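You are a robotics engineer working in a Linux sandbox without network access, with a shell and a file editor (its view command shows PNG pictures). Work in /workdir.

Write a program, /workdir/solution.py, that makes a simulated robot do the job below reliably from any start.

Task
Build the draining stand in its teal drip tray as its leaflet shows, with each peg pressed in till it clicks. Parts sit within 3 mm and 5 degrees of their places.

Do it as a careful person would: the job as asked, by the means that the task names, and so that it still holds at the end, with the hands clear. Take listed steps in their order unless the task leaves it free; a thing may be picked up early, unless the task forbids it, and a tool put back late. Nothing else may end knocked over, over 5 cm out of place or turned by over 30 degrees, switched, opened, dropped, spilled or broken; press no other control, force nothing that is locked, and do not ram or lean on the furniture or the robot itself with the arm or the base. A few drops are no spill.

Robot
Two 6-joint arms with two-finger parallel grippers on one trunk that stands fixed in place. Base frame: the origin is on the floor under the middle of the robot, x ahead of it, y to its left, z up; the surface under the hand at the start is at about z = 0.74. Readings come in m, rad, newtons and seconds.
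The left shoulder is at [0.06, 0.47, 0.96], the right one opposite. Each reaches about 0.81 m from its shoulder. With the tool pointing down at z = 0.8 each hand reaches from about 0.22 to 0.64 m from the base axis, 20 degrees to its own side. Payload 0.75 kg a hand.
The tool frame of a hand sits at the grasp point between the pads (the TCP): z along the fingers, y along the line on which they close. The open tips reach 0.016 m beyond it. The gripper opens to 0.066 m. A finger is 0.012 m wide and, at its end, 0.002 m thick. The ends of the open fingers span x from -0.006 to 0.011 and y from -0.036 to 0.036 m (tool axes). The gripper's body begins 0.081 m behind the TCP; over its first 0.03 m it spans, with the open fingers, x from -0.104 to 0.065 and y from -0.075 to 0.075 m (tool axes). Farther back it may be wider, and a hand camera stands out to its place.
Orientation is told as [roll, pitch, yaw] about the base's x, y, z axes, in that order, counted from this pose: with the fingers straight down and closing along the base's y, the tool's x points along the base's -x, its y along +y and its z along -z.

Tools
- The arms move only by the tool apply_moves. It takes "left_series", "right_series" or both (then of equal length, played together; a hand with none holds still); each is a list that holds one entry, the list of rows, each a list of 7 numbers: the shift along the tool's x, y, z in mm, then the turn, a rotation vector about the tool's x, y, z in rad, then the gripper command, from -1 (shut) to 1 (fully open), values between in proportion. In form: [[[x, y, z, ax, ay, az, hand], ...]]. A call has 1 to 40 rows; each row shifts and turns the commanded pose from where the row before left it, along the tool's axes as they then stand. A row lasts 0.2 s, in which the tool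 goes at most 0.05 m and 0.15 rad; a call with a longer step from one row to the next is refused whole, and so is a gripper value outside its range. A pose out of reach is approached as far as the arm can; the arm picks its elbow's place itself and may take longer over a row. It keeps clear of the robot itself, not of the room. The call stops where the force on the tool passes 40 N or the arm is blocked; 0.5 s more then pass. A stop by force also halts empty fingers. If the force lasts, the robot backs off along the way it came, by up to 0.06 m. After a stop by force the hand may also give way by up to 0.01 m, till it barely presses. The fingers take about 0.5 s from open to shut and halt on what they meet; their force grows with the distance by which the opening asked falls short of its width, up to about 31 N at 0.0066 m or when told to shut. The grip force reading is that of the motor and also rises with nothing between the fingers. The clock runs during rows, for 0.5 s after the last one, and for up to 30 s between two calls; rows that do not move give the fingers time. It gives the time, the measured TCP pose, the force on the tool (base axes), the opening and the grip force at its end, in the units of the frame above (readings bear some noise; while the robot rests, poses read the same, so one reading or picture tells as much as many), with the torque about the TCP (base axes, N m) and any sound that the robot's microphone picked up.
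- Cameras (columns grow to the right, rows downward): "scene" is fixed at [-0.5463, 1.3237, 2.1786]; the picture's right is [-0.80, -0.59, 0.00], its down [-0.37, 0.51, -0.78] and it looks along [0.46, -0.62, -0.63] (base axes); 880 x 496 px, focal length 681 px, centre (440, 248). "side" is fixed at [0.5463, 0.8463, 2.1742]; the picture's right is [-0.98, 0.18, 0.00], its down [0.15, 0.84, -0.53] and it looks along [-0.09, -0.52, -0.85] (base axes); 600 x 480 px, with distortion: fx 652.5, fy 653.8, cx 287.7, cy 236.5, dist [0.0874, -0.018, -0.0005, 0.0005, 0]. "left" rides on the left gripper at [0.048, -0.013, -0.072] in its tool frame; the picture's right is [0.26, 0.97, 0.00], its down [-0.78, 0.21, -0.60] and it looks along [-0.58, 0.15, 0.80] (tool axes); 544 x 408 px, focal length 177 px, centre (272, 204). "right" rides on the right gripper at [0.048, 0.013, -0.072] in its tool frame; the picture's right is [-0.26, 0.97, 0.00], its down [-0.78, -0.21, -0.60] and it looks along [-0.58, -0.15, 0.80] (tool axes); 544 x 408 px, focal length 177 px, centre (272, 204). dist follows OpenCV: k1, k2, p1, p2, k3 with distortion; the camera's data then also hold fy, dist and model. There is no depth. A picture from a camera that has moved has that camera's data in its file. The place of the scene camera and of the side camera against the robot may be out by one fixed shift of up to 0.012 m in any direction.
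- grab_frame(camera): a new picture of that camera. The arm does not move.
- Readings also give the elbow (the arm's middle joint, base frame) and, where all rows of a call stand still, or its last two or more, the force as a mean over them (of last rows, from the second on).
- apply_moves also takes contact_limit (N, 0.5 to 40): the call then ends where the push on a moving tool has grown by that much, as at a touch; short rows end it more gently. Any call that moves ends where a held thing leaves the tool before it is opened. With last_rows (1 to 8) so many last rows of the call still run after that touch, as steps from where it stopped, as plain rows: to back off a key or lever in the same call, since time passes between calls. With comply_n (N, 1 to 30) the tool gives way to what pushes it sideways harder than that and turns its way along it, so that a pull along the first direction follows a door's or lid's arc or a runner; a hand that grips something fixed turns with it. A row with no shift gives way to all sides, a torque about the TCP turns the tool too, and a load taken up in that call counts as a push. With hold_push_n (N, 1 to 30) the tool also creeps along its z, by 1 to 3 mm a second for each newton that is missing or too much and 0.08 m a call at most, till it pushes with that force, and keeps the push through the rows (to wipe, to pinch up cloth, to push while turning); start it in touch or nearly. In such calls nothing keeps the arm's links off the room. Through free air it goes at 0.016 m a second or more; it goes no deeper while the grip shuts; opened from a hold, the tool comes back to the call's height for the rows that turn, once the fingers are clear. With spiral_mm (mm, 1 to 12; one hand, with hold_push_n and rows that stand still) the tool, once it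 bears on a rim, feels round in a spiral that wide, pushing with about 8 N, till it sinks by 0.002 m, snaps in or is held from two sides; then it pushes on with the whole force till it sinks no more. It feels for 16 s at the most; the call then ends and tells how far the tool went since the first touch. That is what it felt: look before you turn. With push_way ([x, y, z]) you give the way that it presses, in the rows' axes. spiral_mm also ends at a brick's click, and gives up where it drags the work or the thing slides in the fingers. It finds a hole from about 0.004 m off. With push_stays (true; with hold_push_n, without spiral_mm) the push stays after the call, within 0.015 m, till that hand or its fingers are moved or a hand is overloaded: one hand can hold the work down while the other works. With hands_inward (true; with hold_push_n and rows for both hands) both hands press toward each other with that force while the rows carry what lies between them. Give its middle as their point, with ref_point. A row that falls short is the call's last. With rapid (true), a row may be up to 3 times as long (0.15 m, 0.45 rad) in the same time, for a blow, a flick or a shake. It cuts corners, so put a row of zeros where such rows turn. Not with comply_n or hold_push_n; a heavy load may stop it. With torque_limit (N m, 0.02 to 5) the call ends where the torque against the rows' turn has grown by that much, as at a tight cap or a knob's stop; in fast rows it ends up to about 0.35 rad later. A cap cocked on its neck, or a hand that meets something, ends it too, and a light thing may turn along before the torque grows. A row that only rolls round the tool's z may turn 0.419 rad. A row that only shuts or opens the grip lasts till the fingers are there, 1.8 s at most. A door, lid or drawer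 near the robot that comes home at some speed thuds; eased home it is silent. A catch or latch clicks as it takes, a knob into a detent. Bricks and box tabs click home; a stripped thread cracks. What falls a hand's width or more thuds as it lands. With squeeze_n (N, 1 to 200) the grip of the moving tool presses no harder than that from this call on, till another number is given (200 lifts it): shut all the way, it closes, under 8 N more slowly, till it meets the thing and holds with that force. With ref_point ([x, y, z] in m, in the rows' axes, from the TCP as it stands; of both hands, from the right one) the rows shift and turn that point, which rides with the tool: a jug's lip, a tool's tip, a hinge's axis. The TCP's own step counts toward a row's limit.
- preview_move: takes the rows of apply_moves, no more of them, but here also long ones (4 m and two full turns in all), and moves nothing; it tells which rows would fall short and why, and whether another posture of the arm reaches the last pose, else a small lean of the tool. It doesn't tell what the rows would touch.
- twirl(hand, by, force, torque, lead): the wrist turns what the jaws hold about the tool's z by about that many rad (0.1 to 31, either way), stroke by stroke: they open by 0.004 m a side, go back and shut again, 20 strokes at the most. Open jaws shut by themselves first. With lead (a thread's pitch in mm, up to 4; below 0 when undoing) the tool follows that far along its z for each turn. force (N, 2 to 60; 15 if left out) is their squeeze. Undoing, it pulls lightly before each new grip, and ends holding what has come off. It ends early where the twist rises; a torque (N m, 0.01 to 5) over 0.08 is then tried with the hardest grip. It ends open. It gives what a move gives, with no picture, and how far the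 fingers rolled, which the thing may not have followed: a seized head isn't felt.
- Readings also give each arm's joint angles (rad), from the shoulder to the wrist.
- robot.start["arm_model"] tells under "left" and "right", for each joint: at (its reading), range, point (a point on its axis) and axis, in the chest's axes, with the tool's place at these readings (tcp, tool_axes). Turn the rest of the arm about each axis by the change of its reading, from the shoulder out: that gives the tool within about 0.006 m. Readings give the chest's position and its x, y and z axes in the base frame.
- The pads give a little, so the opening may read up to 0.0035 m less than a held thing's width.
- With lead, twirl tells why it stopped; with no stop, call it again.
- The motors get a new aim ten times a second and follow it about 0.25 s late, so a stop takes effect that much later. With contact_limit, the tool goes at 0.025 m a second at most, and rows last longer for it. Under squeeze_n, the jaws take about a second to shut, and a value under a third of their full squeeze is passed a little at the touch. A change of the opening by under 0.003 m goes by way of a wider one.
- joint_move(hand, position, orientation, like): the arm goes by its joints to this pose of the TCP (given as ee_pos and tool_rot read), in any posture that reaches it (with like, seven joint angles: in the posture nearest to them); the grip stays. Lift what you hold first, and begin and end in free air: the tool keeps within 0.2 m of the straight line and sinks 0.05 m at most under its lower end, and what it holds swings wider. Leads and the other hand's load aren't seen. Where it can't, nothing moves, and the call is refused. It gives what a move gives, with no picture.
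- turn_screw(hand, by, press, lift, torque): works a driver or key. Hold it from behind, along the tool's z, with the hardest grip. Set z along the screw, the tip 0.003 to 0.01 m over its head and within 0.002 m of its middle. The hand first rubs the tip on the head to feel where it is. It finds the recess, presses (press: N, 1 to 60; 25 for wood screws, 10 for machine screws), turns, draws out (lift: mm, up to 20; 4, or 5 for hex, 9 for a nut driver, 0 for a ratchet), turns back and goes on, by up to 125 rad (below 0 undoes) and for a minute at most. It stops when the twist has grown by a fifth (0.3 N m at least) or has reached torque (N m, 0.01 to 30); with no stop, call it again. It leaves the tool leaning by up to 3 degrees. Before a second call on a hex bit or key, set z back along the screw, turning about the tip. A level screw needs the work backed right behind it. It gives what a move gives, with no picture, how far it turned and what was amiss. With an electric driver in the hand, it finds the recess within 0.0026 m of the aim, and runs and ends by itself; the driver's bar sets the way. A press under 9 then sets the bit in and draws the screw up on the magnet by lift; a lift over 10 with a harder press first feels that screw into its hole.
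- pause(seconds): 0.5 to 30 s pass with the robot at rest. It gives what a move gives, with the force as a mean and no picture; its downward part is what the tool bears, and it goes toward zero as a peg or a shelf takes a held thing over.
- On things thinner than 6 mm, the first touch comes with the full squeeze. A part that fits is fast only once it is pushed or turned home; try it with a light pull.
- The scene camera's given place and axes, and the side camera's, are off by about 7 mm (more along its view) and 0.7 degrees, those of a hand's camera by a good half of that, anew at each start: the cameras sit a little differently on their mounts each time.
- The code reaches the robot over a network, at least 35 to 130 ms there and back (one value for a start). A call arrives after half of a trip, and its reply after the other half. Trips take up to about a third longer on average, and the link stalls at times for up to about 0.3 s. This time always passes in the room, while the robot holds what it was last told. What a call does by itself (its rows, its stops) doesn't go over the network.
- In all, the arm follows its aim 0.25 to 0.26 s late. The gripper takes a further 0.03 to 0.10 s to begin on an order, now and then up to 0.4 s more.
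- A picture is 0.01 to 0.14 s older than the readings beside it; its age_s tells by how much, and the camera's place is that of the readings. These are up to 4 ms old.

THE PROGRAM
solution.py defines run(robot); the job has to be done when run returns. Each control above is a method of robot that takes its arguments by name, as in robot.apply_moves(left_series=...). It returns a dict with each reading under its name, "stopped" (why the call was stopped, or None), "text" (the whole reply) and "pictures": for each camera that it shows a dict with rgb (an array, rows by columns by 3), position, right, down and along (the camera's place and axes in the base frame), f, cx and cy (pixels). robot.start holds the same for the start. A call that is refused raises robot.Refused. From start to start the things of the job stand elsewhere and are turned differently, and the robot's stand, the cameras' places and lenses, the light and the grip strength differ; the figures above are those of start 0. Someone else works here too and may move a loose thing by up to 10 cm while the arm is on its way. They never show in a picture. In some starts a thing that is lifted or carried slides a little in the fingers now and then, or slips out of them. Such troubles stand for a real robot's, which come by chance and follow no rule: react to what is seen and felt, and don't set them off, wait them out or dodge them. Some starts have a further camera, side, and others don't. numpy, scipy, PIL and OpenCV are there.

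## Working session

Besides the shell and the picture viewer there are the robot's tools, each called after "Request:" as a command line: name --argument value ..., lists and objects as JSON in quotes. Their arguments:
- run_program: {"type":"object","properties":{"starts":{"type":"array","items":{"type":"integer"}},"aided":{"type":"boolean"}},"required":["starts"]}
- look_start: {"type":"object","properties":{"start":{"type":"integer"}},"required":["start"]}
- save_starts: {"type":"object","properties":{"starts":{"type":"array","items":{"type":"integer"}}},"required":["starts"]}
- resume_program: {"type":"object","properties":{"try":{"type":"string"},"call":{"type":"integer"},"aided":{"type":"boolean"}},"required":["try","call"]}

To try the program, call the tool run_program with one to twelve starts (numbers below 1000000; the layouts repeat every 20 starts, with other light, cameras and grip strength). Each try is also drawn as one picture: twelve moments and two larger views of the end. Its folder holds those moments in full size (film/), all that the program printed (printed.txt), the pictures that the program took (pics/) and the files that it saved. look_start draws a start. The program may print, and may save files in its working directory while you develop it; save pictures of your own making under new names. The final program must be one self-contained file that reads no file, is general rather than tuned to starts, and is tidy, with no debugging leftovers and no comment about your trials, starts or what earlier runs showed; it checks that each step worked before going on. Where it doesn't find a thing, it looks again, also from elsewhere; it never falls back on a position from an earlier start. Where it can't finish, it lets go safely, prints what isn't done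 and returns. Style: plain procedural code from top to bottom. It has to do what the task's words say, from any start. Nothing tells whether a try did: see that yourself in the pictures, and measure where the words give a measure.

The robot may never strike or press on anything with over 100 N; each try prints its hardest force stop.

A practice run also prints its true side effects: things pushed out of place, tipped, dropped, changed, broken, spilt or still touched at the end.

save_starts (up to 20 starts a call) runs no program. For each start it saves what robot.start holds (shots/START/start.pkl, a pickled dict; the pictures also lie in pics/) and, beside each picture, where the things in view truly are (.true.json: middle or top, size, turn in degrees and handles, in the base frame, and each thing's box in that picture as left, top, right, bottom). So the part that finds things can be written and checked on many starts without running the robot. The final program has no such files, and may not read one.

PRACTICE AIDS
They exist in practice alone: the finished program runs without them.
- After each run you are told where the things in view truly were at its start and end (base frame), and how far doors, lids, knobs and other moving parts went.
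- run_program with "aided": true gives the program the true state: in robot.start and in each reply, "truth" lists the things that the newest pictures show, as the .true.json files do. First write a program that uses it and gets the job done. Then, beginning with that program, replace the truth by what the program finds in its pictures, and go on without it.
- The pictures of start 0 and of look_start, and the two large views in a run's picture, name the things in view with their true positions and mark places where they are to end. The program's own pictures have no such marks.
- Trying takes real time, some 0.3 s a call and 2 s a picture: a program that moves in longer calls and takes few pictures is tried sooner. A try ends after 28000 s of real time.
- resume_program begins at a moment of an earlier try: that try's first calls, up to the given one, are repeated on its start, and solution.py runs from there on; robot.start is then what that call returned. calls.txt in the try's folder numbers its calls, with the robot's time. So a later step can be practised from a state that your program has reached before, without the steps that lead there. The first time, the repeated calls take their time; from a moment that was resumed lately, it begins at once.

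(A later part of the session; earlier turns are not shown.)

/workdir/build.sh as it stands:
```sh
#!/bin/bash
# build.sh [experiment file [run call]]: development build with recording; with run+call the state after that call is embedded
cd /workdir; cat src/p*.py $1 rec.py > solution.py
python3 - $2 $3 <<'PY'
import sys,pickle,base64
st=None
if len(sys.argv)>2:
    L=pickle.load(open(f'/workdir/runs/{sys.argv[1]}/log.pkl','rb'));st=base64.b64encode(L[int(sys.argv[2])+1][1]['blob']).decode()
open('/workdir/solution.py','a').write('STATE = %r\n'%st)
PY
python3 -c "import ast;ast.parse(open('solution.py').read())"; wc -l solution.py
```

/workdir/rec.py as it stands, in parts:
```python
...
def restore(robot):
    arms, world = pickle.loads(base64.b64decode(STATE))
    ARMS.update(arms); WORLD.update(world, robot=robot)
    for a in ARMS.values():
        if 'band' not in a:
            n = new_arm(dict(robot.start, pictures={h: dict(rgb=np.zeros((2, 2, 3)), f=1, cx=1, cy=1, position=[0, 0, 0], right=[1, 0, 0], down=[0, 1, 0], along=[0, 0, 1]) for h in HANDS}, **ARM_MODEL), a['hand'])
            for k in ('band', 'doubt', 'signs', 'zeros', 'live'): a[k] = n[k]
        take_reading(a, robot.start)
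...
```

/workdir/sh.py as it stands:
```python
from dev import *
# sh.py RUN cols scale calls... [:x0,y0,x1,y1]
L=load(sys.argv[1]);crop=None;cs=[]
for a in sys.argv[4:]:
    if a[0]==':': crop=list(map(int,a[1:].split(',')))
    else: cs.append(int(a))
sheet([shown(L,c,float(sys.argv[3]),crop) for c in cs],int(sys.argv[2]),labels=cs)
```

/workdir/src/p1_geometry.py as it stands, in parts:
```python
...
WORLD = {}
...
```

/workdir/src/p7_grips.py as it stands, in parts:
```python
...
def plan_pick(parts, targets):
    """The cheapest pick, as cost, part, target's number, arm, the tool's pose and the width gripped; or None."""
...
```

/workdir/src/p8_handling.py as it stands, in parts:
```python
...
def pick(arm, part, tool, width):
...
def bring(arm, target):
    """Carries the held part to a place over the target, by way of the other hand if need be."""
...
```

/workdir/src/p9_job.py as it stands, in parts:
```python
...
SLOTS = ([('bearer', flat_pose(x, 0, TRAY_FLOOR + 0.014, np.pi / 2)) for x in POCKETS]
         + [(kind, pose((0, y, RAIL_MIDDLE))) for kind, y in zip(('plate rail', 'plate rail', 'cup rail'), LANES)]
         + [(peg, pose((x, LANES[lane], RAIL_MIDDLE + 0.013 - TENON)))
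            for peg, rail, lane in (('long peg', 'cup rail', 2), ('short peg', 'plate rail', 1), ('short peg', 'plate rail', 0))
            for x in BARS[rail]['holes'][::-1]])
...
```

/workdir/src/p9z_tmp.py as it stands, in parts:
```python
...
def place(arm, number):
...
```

Request:
resume_program --try "026_start0" --call 201

```text
start 0: the program ran to its end; ended at 608 s after 84 calls; force stops 0; side effects: none; picture: runs/028_start0/film.png
truly, at the start (base frame, m): drip tray middle [0.436, -0.051, 0.747], turned -86.0 degrees; cross bearer middle [0.56, 0.228, 0.762], turned -18.0 degrees; cross bearer middle [0.534, 0.152, 0.762], turned 177.0 degrees; plate rail middle [0.46, 0.355, 0.761], turned 0.0 degrees; plate rail middle [0.516, 0.453, 0.753], turned 7.0 degrees; cup rail middle [0.46, 0.305, 0.761], turned 0.0 degrees; short peg middle [0.358, -0.33, 0.793], turned -97.0 degrees; short peg middle [0.352, -0.375, 0.793], turned -97.0 degrees; short peg middle [0.405, -0.335, 0.793], turned -97.0 degrees; short peg middle [0.4, -0.381, 0.793], turned -97.0 degrees; short peg middle [0.453, -0.341, 0.793], turned -97.0 degrees; short peg middle [0.448, -0.386, 0.793], turned -97.0 degrees; short peg middle [0.501, -0.346, 0.793], turned -97.0 degrees; short peg middle [0.495, -0.392, 0.793], turned -97.0 degrees; long peg middle [0.548, -0.352, 0.818], turned -97.0 degrees; long peg middle [0.543, -0.398, 0.818], turned -97.0 degrees
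truly, at the end (base frame, m): drip tray middle [0.436, -0.051, 0.747], turned -86.0 degrees; cross bearer middle [0.428, 0.053, 0.759], turned 4.0 degrees; cross bearer middle [0.444, -0.157, 0.759], turned 4.0 degrees; plate rail middle [0.375, -0.057, 0.77], turned 94.0 degrees; plate rail middle [0.436, -0.052, 0.77], turned 94.0 degrees; cup rail middle [0.498, -0.047, 0.77], turned 94.0 degrees; short peg middle [0.358, -0.33, 0.793], turned -97.0 degrees; short peg middle [0.352, -0.375, 0.793], turned -97.0 degrees; short peg middle [0.405, -0.335, 0.793], turned -97.0 degrees; short peg middle [0.4, -0.381, 0.793], turned -97.0 degrees; short peg middle [0.453, -0.341, 0.793], turned -97.0 degrees; short peg middle [0.448, -0.386, 0.793], turned -97.0 degrees; short peg middle [0.501, -0.346, 0.793], turned -97.0 degrees; short peg middle [0.495, -0.392, 0.793], turned -97.0 degrees; long peg middle [0.548, -0.352, 0.818], turned -97.0 degrees; long peg middle [0.502, -0.097, 0.839], turned -134.0 degrees
  3.5  -2.7] 0.89 [ -3.3  -2.1   0.9]
[49]     low [  0.3   0.7  10.5   4.4  -0.4   3.9] 3.09 [  1.1   1.7   1.8]
[50]     low [ -0.5   1.5   7.6   7.7   2.5   2.8] 2.53 [  0.4   0.1   1.6]
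[51]     low [ -0.7  -2.0   4.4  -3.8   3.7   2.6] 1.85 [ -7.5  -6.1  -0.8]
[52]     low [ -0.1   2.7   4.3  12.2   1.5  -3.4] 4.36 [  3.5   2.6   4.0]
[52]   HEIGHT [ -0.1   2.7   4.3  12.2   1.5  -3.4] F [  3.5   2.6   4.0]
[53]     low [ -0.1  -1.4  17.0  -0.3   0.8  -1.7] -1.0 [ -4.8  -3.5  -1.1]
[54]     low [  0.4  -0.6  12.1   0.4  -1.0   0.0] 0 [ -2.6  -2.5   0.6]
[55]     low [ -0.5   0.5   9.4   3.2   2.3  -1.1] 0.28 [  2.8   1.9   2.2]
[56]     low [ -0.5  -0.7   6.9   0.9   2.7  -1.1] 0.76 [  1.0   1.0   1.3]
[57]     low [ -0.5   0.4   4.4   3.2   2.3  -0.9] 1.06 [  1.1   0.8   0.7]
[58]     low [  0.7   1.1   2.4   6.0  -0.2  -1.1] 1.91 [  1.8   0.4   2.1]
[59]     low [  0.2  -0.8  -1.0  -1.4  -0.5   0.5] 1.11 [  2.2   2.1   3.0]
[60]     low [  0.5   0.1  -2.7   2.2   0.3  -1.0] 2.2 [  2.3   2.6   2.6]
[61]     low [ -0.3  -0.2  -6.4   1.4   2.3  -0.7] 1.01 [  2.0   1.7   0.7]
[61]   HEIGHT [ -0.3  -0.2  -6.4   1.4   2.3  -0.7] F [  2.0   1.7   0.7]
[62] 3 [ -0.6  -4.3  -6.7 -11.6   3.3  -1.0] F [ -3.1  -3.4   0.1] []
[63] 6 [ -0.9  -5.4  -7.3 -15.0   4.0  -1.0] F [  0.1  -0.8   2.2] []
[64] 9 [ -1.0  -5.8  -7.9 -16.7   4.3  -1.1] F [ -1.2  -0.2   6.2] []
[65] 12 [ -1.0  -7.6  -7.9 -22.6   5.4  -1.3] F [ -3.7  -4.4   8.4] []
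[67] lean -0.99
[70]     low [ -1.0  -0.2  -9.0  -1.1   1.5   0.2] -1.0 [ -4.7  -4.5  -2.3]
[71]     low [ -1.4  -0.0  -6.6  -1.4  -2.1   0.9] 0 [  4.0   3.0   2.3]
[72]     low [ -0.7   0.1  -4.0  -1.4  -1.9   0.7] 0.31 [  3.8   3.2   2.0]
[73]     low [ -0.2  -0.0  -1.7  -1.4  -1.9   0.6] 0.95 [  2.2   1.9   1.6]
[74]     low [ -0.3  -0.2  -0.8  -1.5  -3.8   0.6] 2.86 [  1.8   1.3   3.3]
[75]     low [ -1.6   0.1  -0.2  -2.4 -14.5   0.4] 4.96 [  7.9   7.0   8.7]
[75] top 0.51
[76] 5 [  1.1  -0.2  -0.8  -1.4  -1.4   0.5] F [ -6.7  -5.6   2.3] []
[77] 10 [  0.8  -0.1  -0.5  -1.6  -3.1   0.5] F [  1.9   1.3  10.3] []
[78] 15 [  2.5   0.0  -0.5  -1.4   6.9  -0.2] F [ -7.0  -5.5  12.1] []
[79] 20 [  2.1   0.6  -0.4  -3.5   3.9  -0.2] F [  4.5   4.9  19.3] []
[80] 25 [  3.3   1.1  -0.2  -6.0  10.3   1.7] F [ -0.7  -0.9  23.5] []
[81] 30 [  4.6   0.9  -0.4  -5.6  15.8   1.7] F [  0.2   1.1  28.5] []
[84] stand 0.92 506 [ -0.2   0.3   0.4   0.5   0.5   1.2]
[84] part 0.75 60 [ -0.0  -0.7   0.2  -2.6  -3.6  -0.0]
cpu 8 calls 86 pictures 14
```

```bash
cd /workdir; grep -v -E "load|part|miss" runs/028_start0/printed.txt | head -40
```

```text
[0] PLAN cup rail 4 left 1.7
[9] closed 19.5 of 20.0
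[14] stand 0.77 336 [  0.4   0.0  -0.9   0.3  -0.6   0.1]
[14] OFF [  2.7   3.2  46.1   1.7 -59.9 -14.4]
[16] stand 0.71 311 [ -0.3  -0.0  -1.0   1.8  -0.2  -1.3]
[16] OFF [ -1.6  -1.0  24.5  -0.3  -4.1   9.7]
[16]     low [ -1.6  -1.3  24.8  -0.3  -3.0  10.4] -1.0 [  7.7  -7.0  -1.4]
[17]     low [  2.7  -0.2  17.7   8.4 -18.5   5.4] 0 [ -7.4   7.2   1.5]
[18]     low [  1.5   0.3  15.0   7.2 -10.8   0.5] 0.34 [-10.1  10.1   1.6]
[19]     low [  0.0   0.0  13.8   3.7  -4.7  -1.3] 2.04 [ -1.0   3.0   0.8]
[20]     low [ -0.7  -0.1  11.9  -0.1  -1.6   0.9] 2.76 [ -4.0   3.9   1.5]
[21]     low [ -1.5  -0.4   8.1  -2.9   1.7  -2.2] 1.39 [  7.5  -5.5   3.3]
[22]     low [ -0.0  -0.6   6.6   2.2  -5.8   0.8] 2.58 [ -1.4   1.3   1.5]
[23]     low [  0.2   0.7   2.2   4.0  -7.3  -0.3] 0.7 [ -6.6   6.5   1.6]
[24]     low [ -0.7  -0.3   1.2  -0.3  -3.6   2.0] 2.6 [ -6.4   6.8   3.1]
[25]     low [ -1.0  -0.5   1.0  -0.9   2.8  -6.0] 4.85 [ -1.8   3.0   7.7]
[25]   HEIGHT [ -1.0  -0.5   1.0  -0.9   2.8  -6.0] F [ -1.8   3.0   7.7]
[28] stand 0.81 494 [  1.1  -0.1  -0.2   3.4   1.0  -0.6]
[28] PLAN long peg 5 right 0.17
[37] closed 11.8 of 13.0
[42] stand 0.89 532 [ -0.1   0.3   0.3   0.1  -0.2  -0.7]
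[42] OFF [ -0.9   1.6  43.4   0.6   0.4  -1.6]
[44] stand 0.88 529 [ -0.0  -0.0   0.4   0.1   0.0   0.3]
[44] OFF [ -0.3  -1.2  25.2  -1.1   0.9  -2.5]
[44]     low [  0.2  -1.1  25.3  -0.7   0.7  -2.1] -1.0 [ -0.1  -0.4  -1.8]
[45]     low [  0.8  -2.2  19.4  -5.5  -1.4  -1.0] 0 [ -7.4  -4.8   0.6]
[46]     low [ -0.8  -3.3  16.1 -10.8   4.5  -1.8] 0 [ -9.2  -8.4  -0.5]
[47]     low [ -0.1   1.2  13.9   4.8   1.9  -1.4] 0.85 [ -2.4  -1.5  -1.4]
[48]     low [ -0.7  -0.2  11.1   1.6   3.5  -2.7] 0.89 [ -3.3  -2.1   0.9]
[49]     low [  0.3   0.7  10.5   4.4  -0.4   3.9] 3.09 [  1.1   1.7   1.8]
[50]     low [ -0.5   1.5   7.6   7.7   2.5   2.8] 2.53 [  0.4   0.1   1.6]
[51]     low [ -0.7  -2.0   4.4  -3.8   3.7   2.6] 1.85 [ -7.5  -6.1  -0.8]
[52]     low [ -0.1   2.7   4.3  12.2   1.5  -3.4] 4.36 [  3.5   2.6   4.0]
[52]   HEIGHT [ -0.1   2.7   4.3  12.2   1.5  -3.4] F [  3.5   2.6   4.0]
[53]     low [ -0.1  -1.4  17.0  -0.3   0.8  -1.7] -1.0 [ -4.8  -3.5  -1.1]
[54]     low [  0.4  -0.6  12.1   0.4  -1.0   0.0] 0 [ -2.6  -2.5   0.6]
[55]     low [ -0.5   0.5   9.4   3.2   2.3  -1.1] 0.28 [  2.8   1.9   2.2]
[56]     low [ -0.5  -0.7   6.9   0.9   2.7  -1.1] 0.76 [  1.0   1.0   1.3]
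[57]     low [ -0.5   0.4   4.4   3.2   2.3  -0.9] 1.06 [  1.1   0.8   0.7]
[58]     low [  0.7   1.1   2.4   6.0  -0.2  -1.1] 1.91 [  1.8   0.4   2.1]
```

```bash
cd /workdir; tail -1 runs/028_start0/calls.txt; cat > e10.py <<'E'


def run(robot):
    restore(robot)
    np.set_printoptions(formatter={'float': lambda x: '%5.1f' % x})
    number = 9
    targets = {number: WORLD['tray']['pose'] @ SLOTS[number][1]}
    WORLD['jm'] = 0
    cost, part, number, arm, tool, width = plan_pick([t for t in WORLD['things'] if t['kind'] == 'short peg' and 'seat' not in t], targets)
    pick(arm, part, tool, width)
    arm = bring(arm, targets[number])
    place(arm, number)
E
./build.sh e10.py 028_start0 84
```

```text
285 608.0 s grab_frame
1557 solution.py
```

Request:
resume_program --try "028_start0" --call 285

```text
start 0: the program ran to its end; ended at 632 s after 7 calls; force stops 0; side effects: none; picture: runs/029_start0/film.png
truly, at the start (base frame, m): drip tray middle [0.436, -0.051, 0.747], turned -86.0 degrees; cross bearer middle [0.56, 0.228, 0.762], turned -18.0 degrees; cross bearer middle [0.534, 0.152, 0.762], turned 177.0 degrees; plate rail middle [0.46, 0.355, 0.761], turned 0.0 degrees; plate rail middle [0.516, 0.453, 0.753], turned 7.0 degrees; cup rail middle [0.46, 0.305, 0.761], turned 0.0 degrees; short peg middle [0.358, -0.33, 0.793], turned -97.0 degrees; short peg middle [0.352, -0.375, 0.793], turned -97.0 degrees; short peg middle [0.405, -0.335, 0.793], turned -97.0 degrees; short peg middle [0.4, -0.381, 0.793], turned -97.0 degrees; short peg middle [0.453, -0.341, 0.793], turned -97.0 degrees; short peg middle [0.448, -0.386, 0.793], turned -97.0 degrees; short peg middle [0.501, -0.346, 0.793], turned -97.0 degrees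; short peg middle [0.495, -0.392, 0.793], turned -97.0 degrees; long peg middle [0.548, -0.352, 0.818], turned -97.0 degrees; long peg middle [0.543, -0.398, 0.818], turned -97.0 degrees
truly, at the end (base frame, m): drip tray middle [0.436, -0.051, 0.747], turned -86.0 degrees; cross bearer middle [0.427, 0.053, 0.759], turned 4.0 degrees; cross bearer middle [0.444, -0.156, 0.759], turned 4.0 degrees; plate rail middle [0.374, -0.057, 0.77], turned 94.0 degrees; plate rail middle [0.436, -0.051, 0.77], turned 94.0 degrees; cup rail middle [0.498, -0.047, 0.77], turned 94.0 degrees; short peg middle [0.358, -0.33, 0.793], turned -97.0 degrees; short peg middle [0.352, -0.375, 0.793], turned -97.0 degrees; short peg middle [0.405, -0.335, 0.793], turned -97.0 degrees; short peg middle [0.4, -0.381, 0.793], turned -97.0 degrees; short peg middle [0.453, -0.341, 0.793], turned -97.0 degrees; short peg middle [0.448, -0.386, 0.793], turned -97.0 degrees; short peg middle [0.501, -0.346, 0.793], turned -97.0 degrees; short peg middle [0.495, -0.392, 0.793], turned -97.0 degrees; long peg middle [0.548, -0.352, 0.818], turned -97.0 degrees; long peg middle [0.439, -0.13, 0.789], turned -64.0 degrees
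[3] part 0.88 16 [ -0.1  -0.1  -0.4  -0.1   4.2  -0.0]
[4] miss [  1.4   0.6  -2.3   4.9  -2.5   0.6]
[5] part 0.79 14 [  0.3   0.3  -0.3  -0.2  -0.7   0.0]
[6] miss [ -0.6  -0.2  -0.9   3.0   1.0  -0.3]
[7] part 0.89 11 [  0.2   0.9  -2.0  -0.9  -1.8   0.0]
Traceback (most recent call last):
  File "solution.py", line 1551, in run
    try: _run(Rec(robot))
         ~~~~^^^^^^^^^^^^
  File "solution.py", line 1513, in run
    pick(arm, part, tool, width)
    ~~~~^^^^^^^^^^^^^^^^^^^^^^^^
  File "solution.py", line 1368, in pick
    see_part(part, look(arm))
    ~~~~~~~~^^^^^^^^^^^^^^^^^
  File "solution.py", line 1306, in see_part
    raise Trouble('the %s is not where it was' % part['kind'])
<run_path>.Trouble: the short peg is not where it was

cpu 14 calls 9 pictures 3
```

View /workdir/runs/029_start0/film.png

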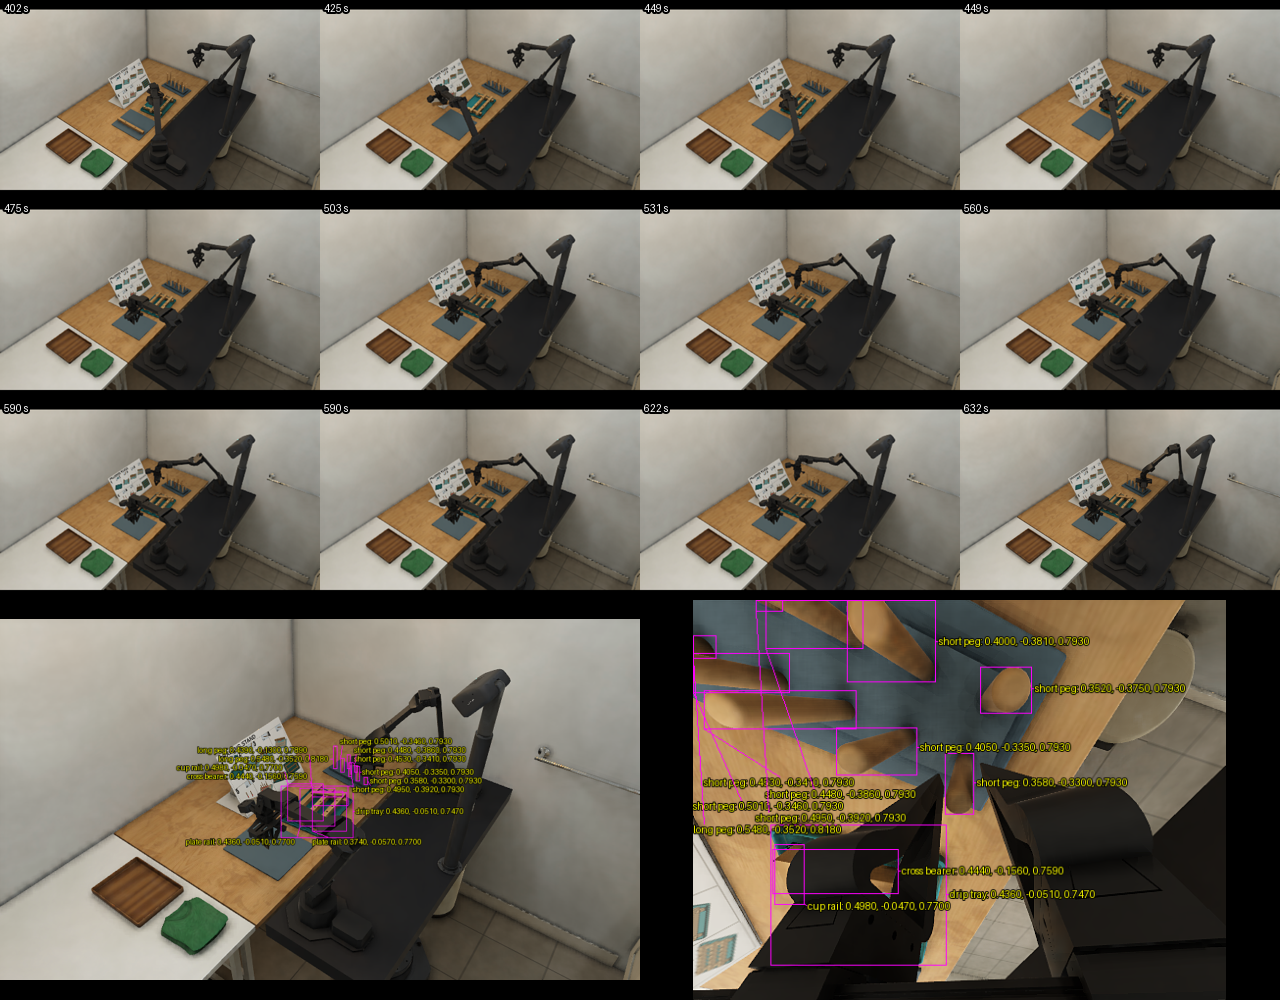

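```bash
cd /workdir; python3 sh.py 028_start0 3 1.15 33 44 84; cp v/a.png v/b.png; python3 sh.py 029_start0 3 1.15 3 5 7; python3 -c "
import cv2,numpy as np
cv2.imwrite('v/a.png',np.vstack([cv2.imread('v/b.png'),cv2.imread('v/a.png')]))"; cat runs/029_start0/calls.txt | tail -8
```

```text
285 607.6 s grab_frame
286 622.4 s apply_moves
287 626.6 s apply_moves
288 626.8 s grab_frame
289 629.5 s apply_moves
290 629.5 s grab_frame
291 632.2 s apply_moves
292 632.3 s grab_frameTraceback (most recent call last):
  File "/workdir/sh.py", line 7, in <module>
    sheet([shown(L,c,float(sys.argv[3]),crop) for c in cs],int(sys.argv[2]),labels=cs)
           ~~~~~^^^^^^^^^^^^^^^^^^^^^^^^^^^^^
  File "/workdir/dev.py", line 62, in shown
    v=view_at(L,i)
  File "/workdir/dev.py", line 60, in view_at
    state_at(L,i);c=L[i][1]['camera'];return make_view(L[i][2]['pictures'][c],ARMS.get(c))
                    ~~~~~~~^^^^^^^^^^
KeyError: 'camera'
Traceback (most recent call last):
  File "<string>", line 3, in <module>
    cv2.imwrite('v/a.png',np.vstack([cv2.imread('v/b.png'),cv2.imread('v/a.png')]))
                          ~~~~~~~~~^^^^^^^^^^^^^^^^^^^^^^^^^^^^^^^^^^^^^^^^^^^^^^^
ValueError: all the input array dimensions except for the concatenation axis must match exactly, but along dimension 1, the array at index 0 has size 1320 and the array at index 1 has size 1878
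```

View /workdir/v/a.png

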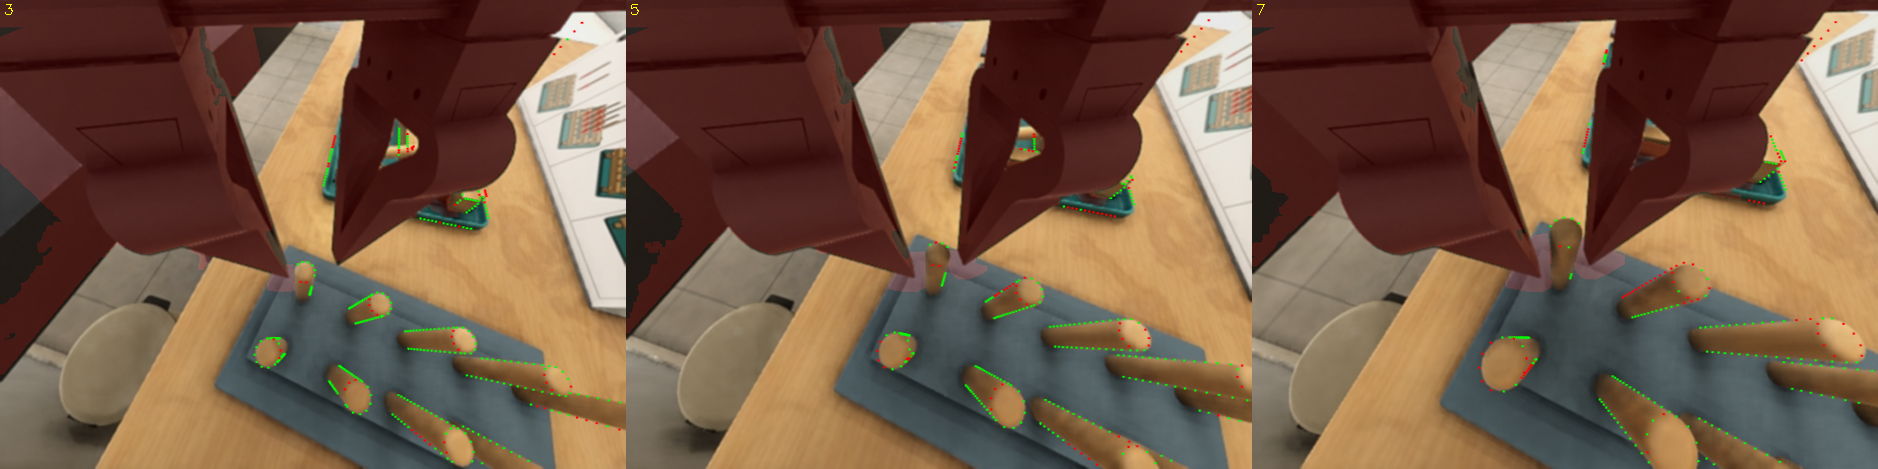

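```bash
cd /workdir; ls runs/029_start0/film runs/028_start0/film; python3 - <<'E'
import cv2,numpy as np,glob
fs=sorted(glob.glob('runs/028_start0/film/*.png'))[-3:]+sorted(glob.glob('runs/029_start0/film/*.png'))[-3:]
ims=[]
for f in fs:
    im=cv2.imread(f);s=im.shape[1]/880
    ims.append(cv2.resize(im[int(150*s):int(310*s),int(350*s):int(530*s)],(630,560),interpolation=cv2.INTER_CUBIC))
cv2.imwrite('v/a.png',np.vstack([np.hstack(ims[:3]),np.hstack(ims[3:])]))
E
```

```text
runs/028_start0/film:
00_402s.png
01_425s.png
02_425s.png
03_449s.png
04_476s.png
05_501s.png
06_501s.png
07_528s.png
08_557s.png
09_587s.png
10_587s.png
11_608s.png

runs/029_start0/film:
00_402s.png
01_425s.png
02_449s.png
03_449s.png
04_475s.png
05_503s.png
06_531s.png
07_560s.png
08_590s.png
09_590s.png
10_622s.png
11_632s.png
```

View /workdir/v/a.png

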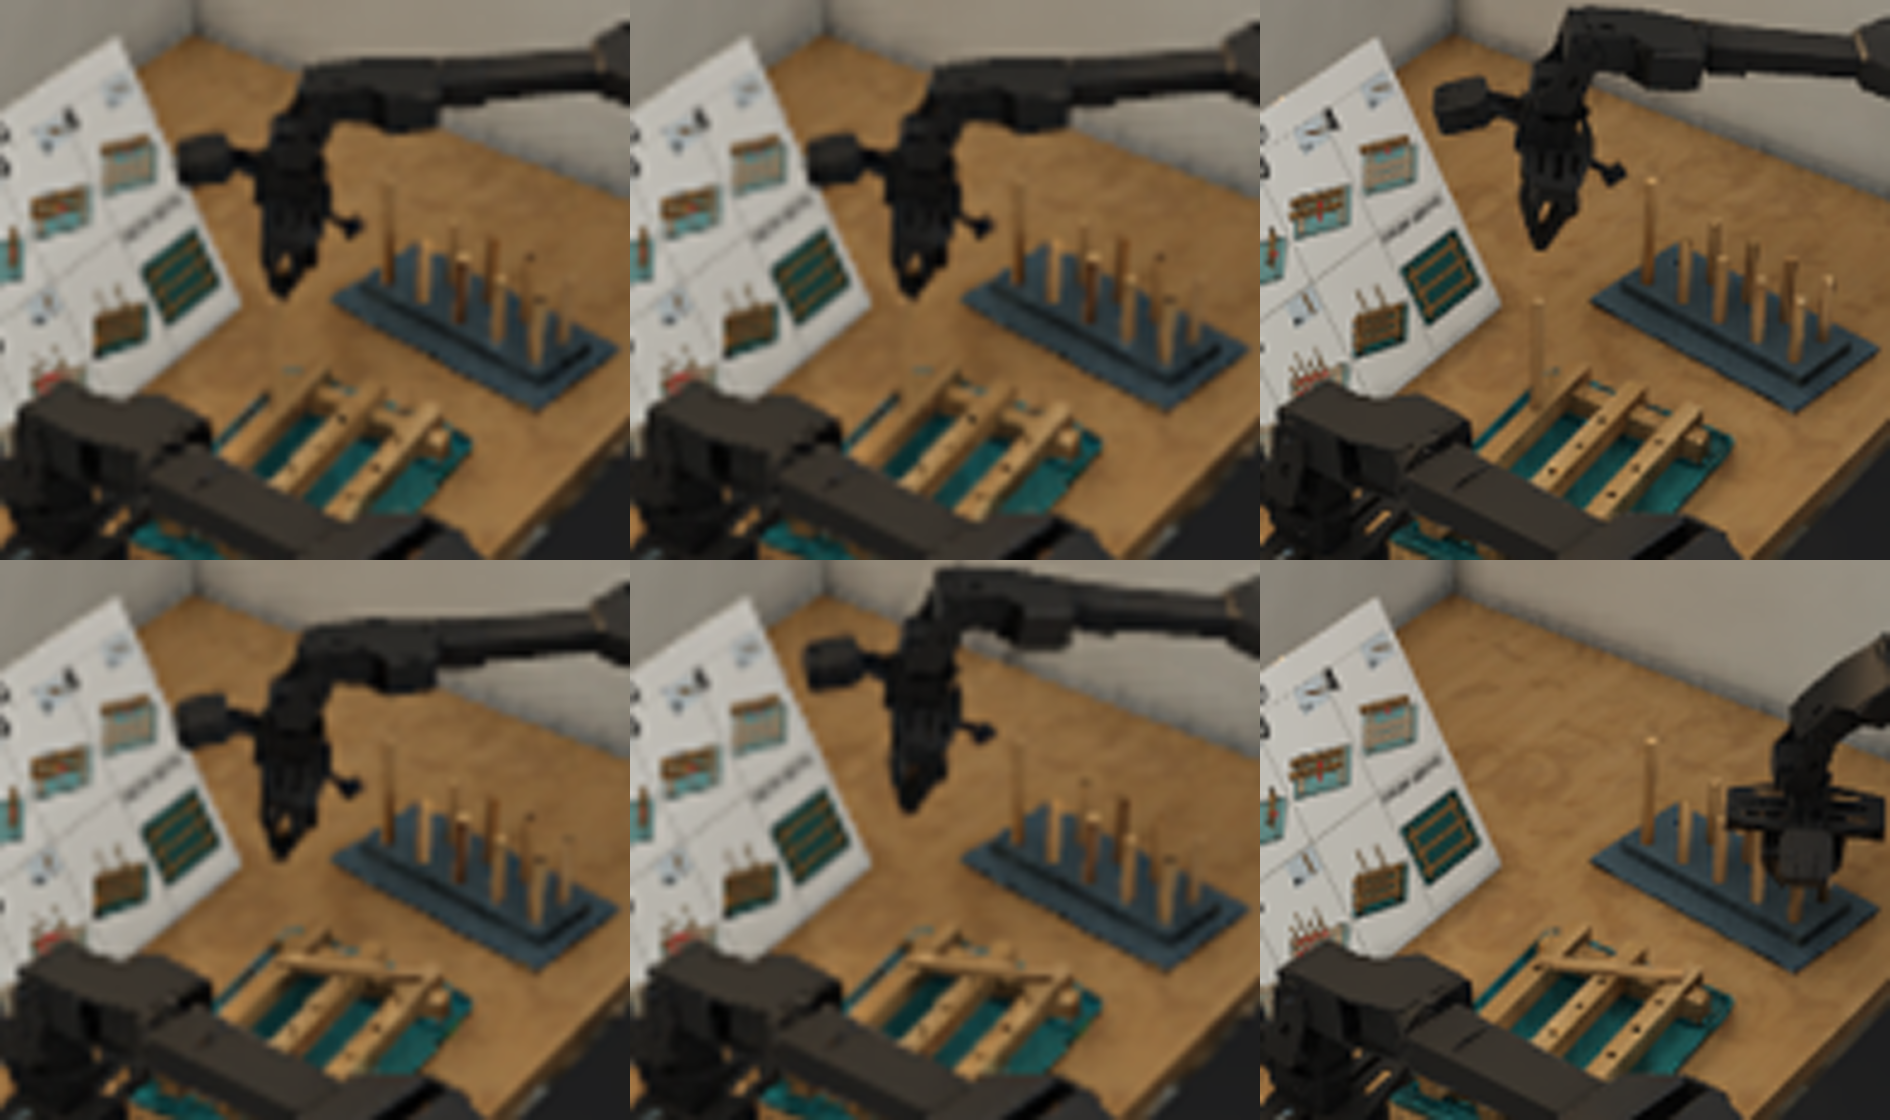

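```bash
cd /workdir && ls && wc -l src/*.py && cat build.sh
```

```text
an2.py
an3.py
an4.py
an5.py
an6.py
an7.py
ba.py
base.py
build.sh
dev.py
e1.py
e10.py
e2.py
e3.py
e4.py
e5.py
e6.py
e7.py
e8.py
e9.py
exp1.py
exp2.py
exp3.py
exp4.py
exp5.py
exp6.py
fake.py
jm.py
jm2.py
jm3.py
kfit.py
lst.py
mont.py
o1.txt
o2.txt
ortho.py
pics
plot.py
raw.py
rec.py
runs
sfm.py
sh.py
shots
solution.py
src
src_old
start0
t1.py
t10.py
t11.py
t12.py
t13.py
t14.py
t15.py
t16.py
t17.py
t18.py
t19.py
t2.py
t3.py
t4.py
t5.py
t6.py
t7.py
t8.py
t9.py
v
  209 src/p1_geometry.py
  263 src/p2_motion.py
  299 src/p3_vision.py
   91 src/p4_finding.py
  156 src/p5_parts.py
  110 src/p6_looking.py
  140 src/p7_grips.py
  137 src/p8_handling.py
   32 src/p9_job.py
   66 src/p9z_tmp.py
 1503 total
#!/bin/bash
# build.sh [experiment file [run call]]: development build with recording; with run+call the state after that call is embedded
cd /workdir; cat src/p*.py $1 rec.py > solution.py
python3 - $2 $3 <<'PY'
import sys,pickle,base64
st=None
if len(sys.argv)>2:
    L=pickle.load(open(f'/workdir/runs/{sys.argv[1]}/log.pkl','rb'));st=base64.b64encode(L[int(sys.argv[2])+1][1]['blob']).decode()
open('/workdir/solution.py','a').write('STATE = %r\n'%st)
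PY
python3 -c "import ast;ast.parse(open('solution.py').read())"; wc -l solution.py
```

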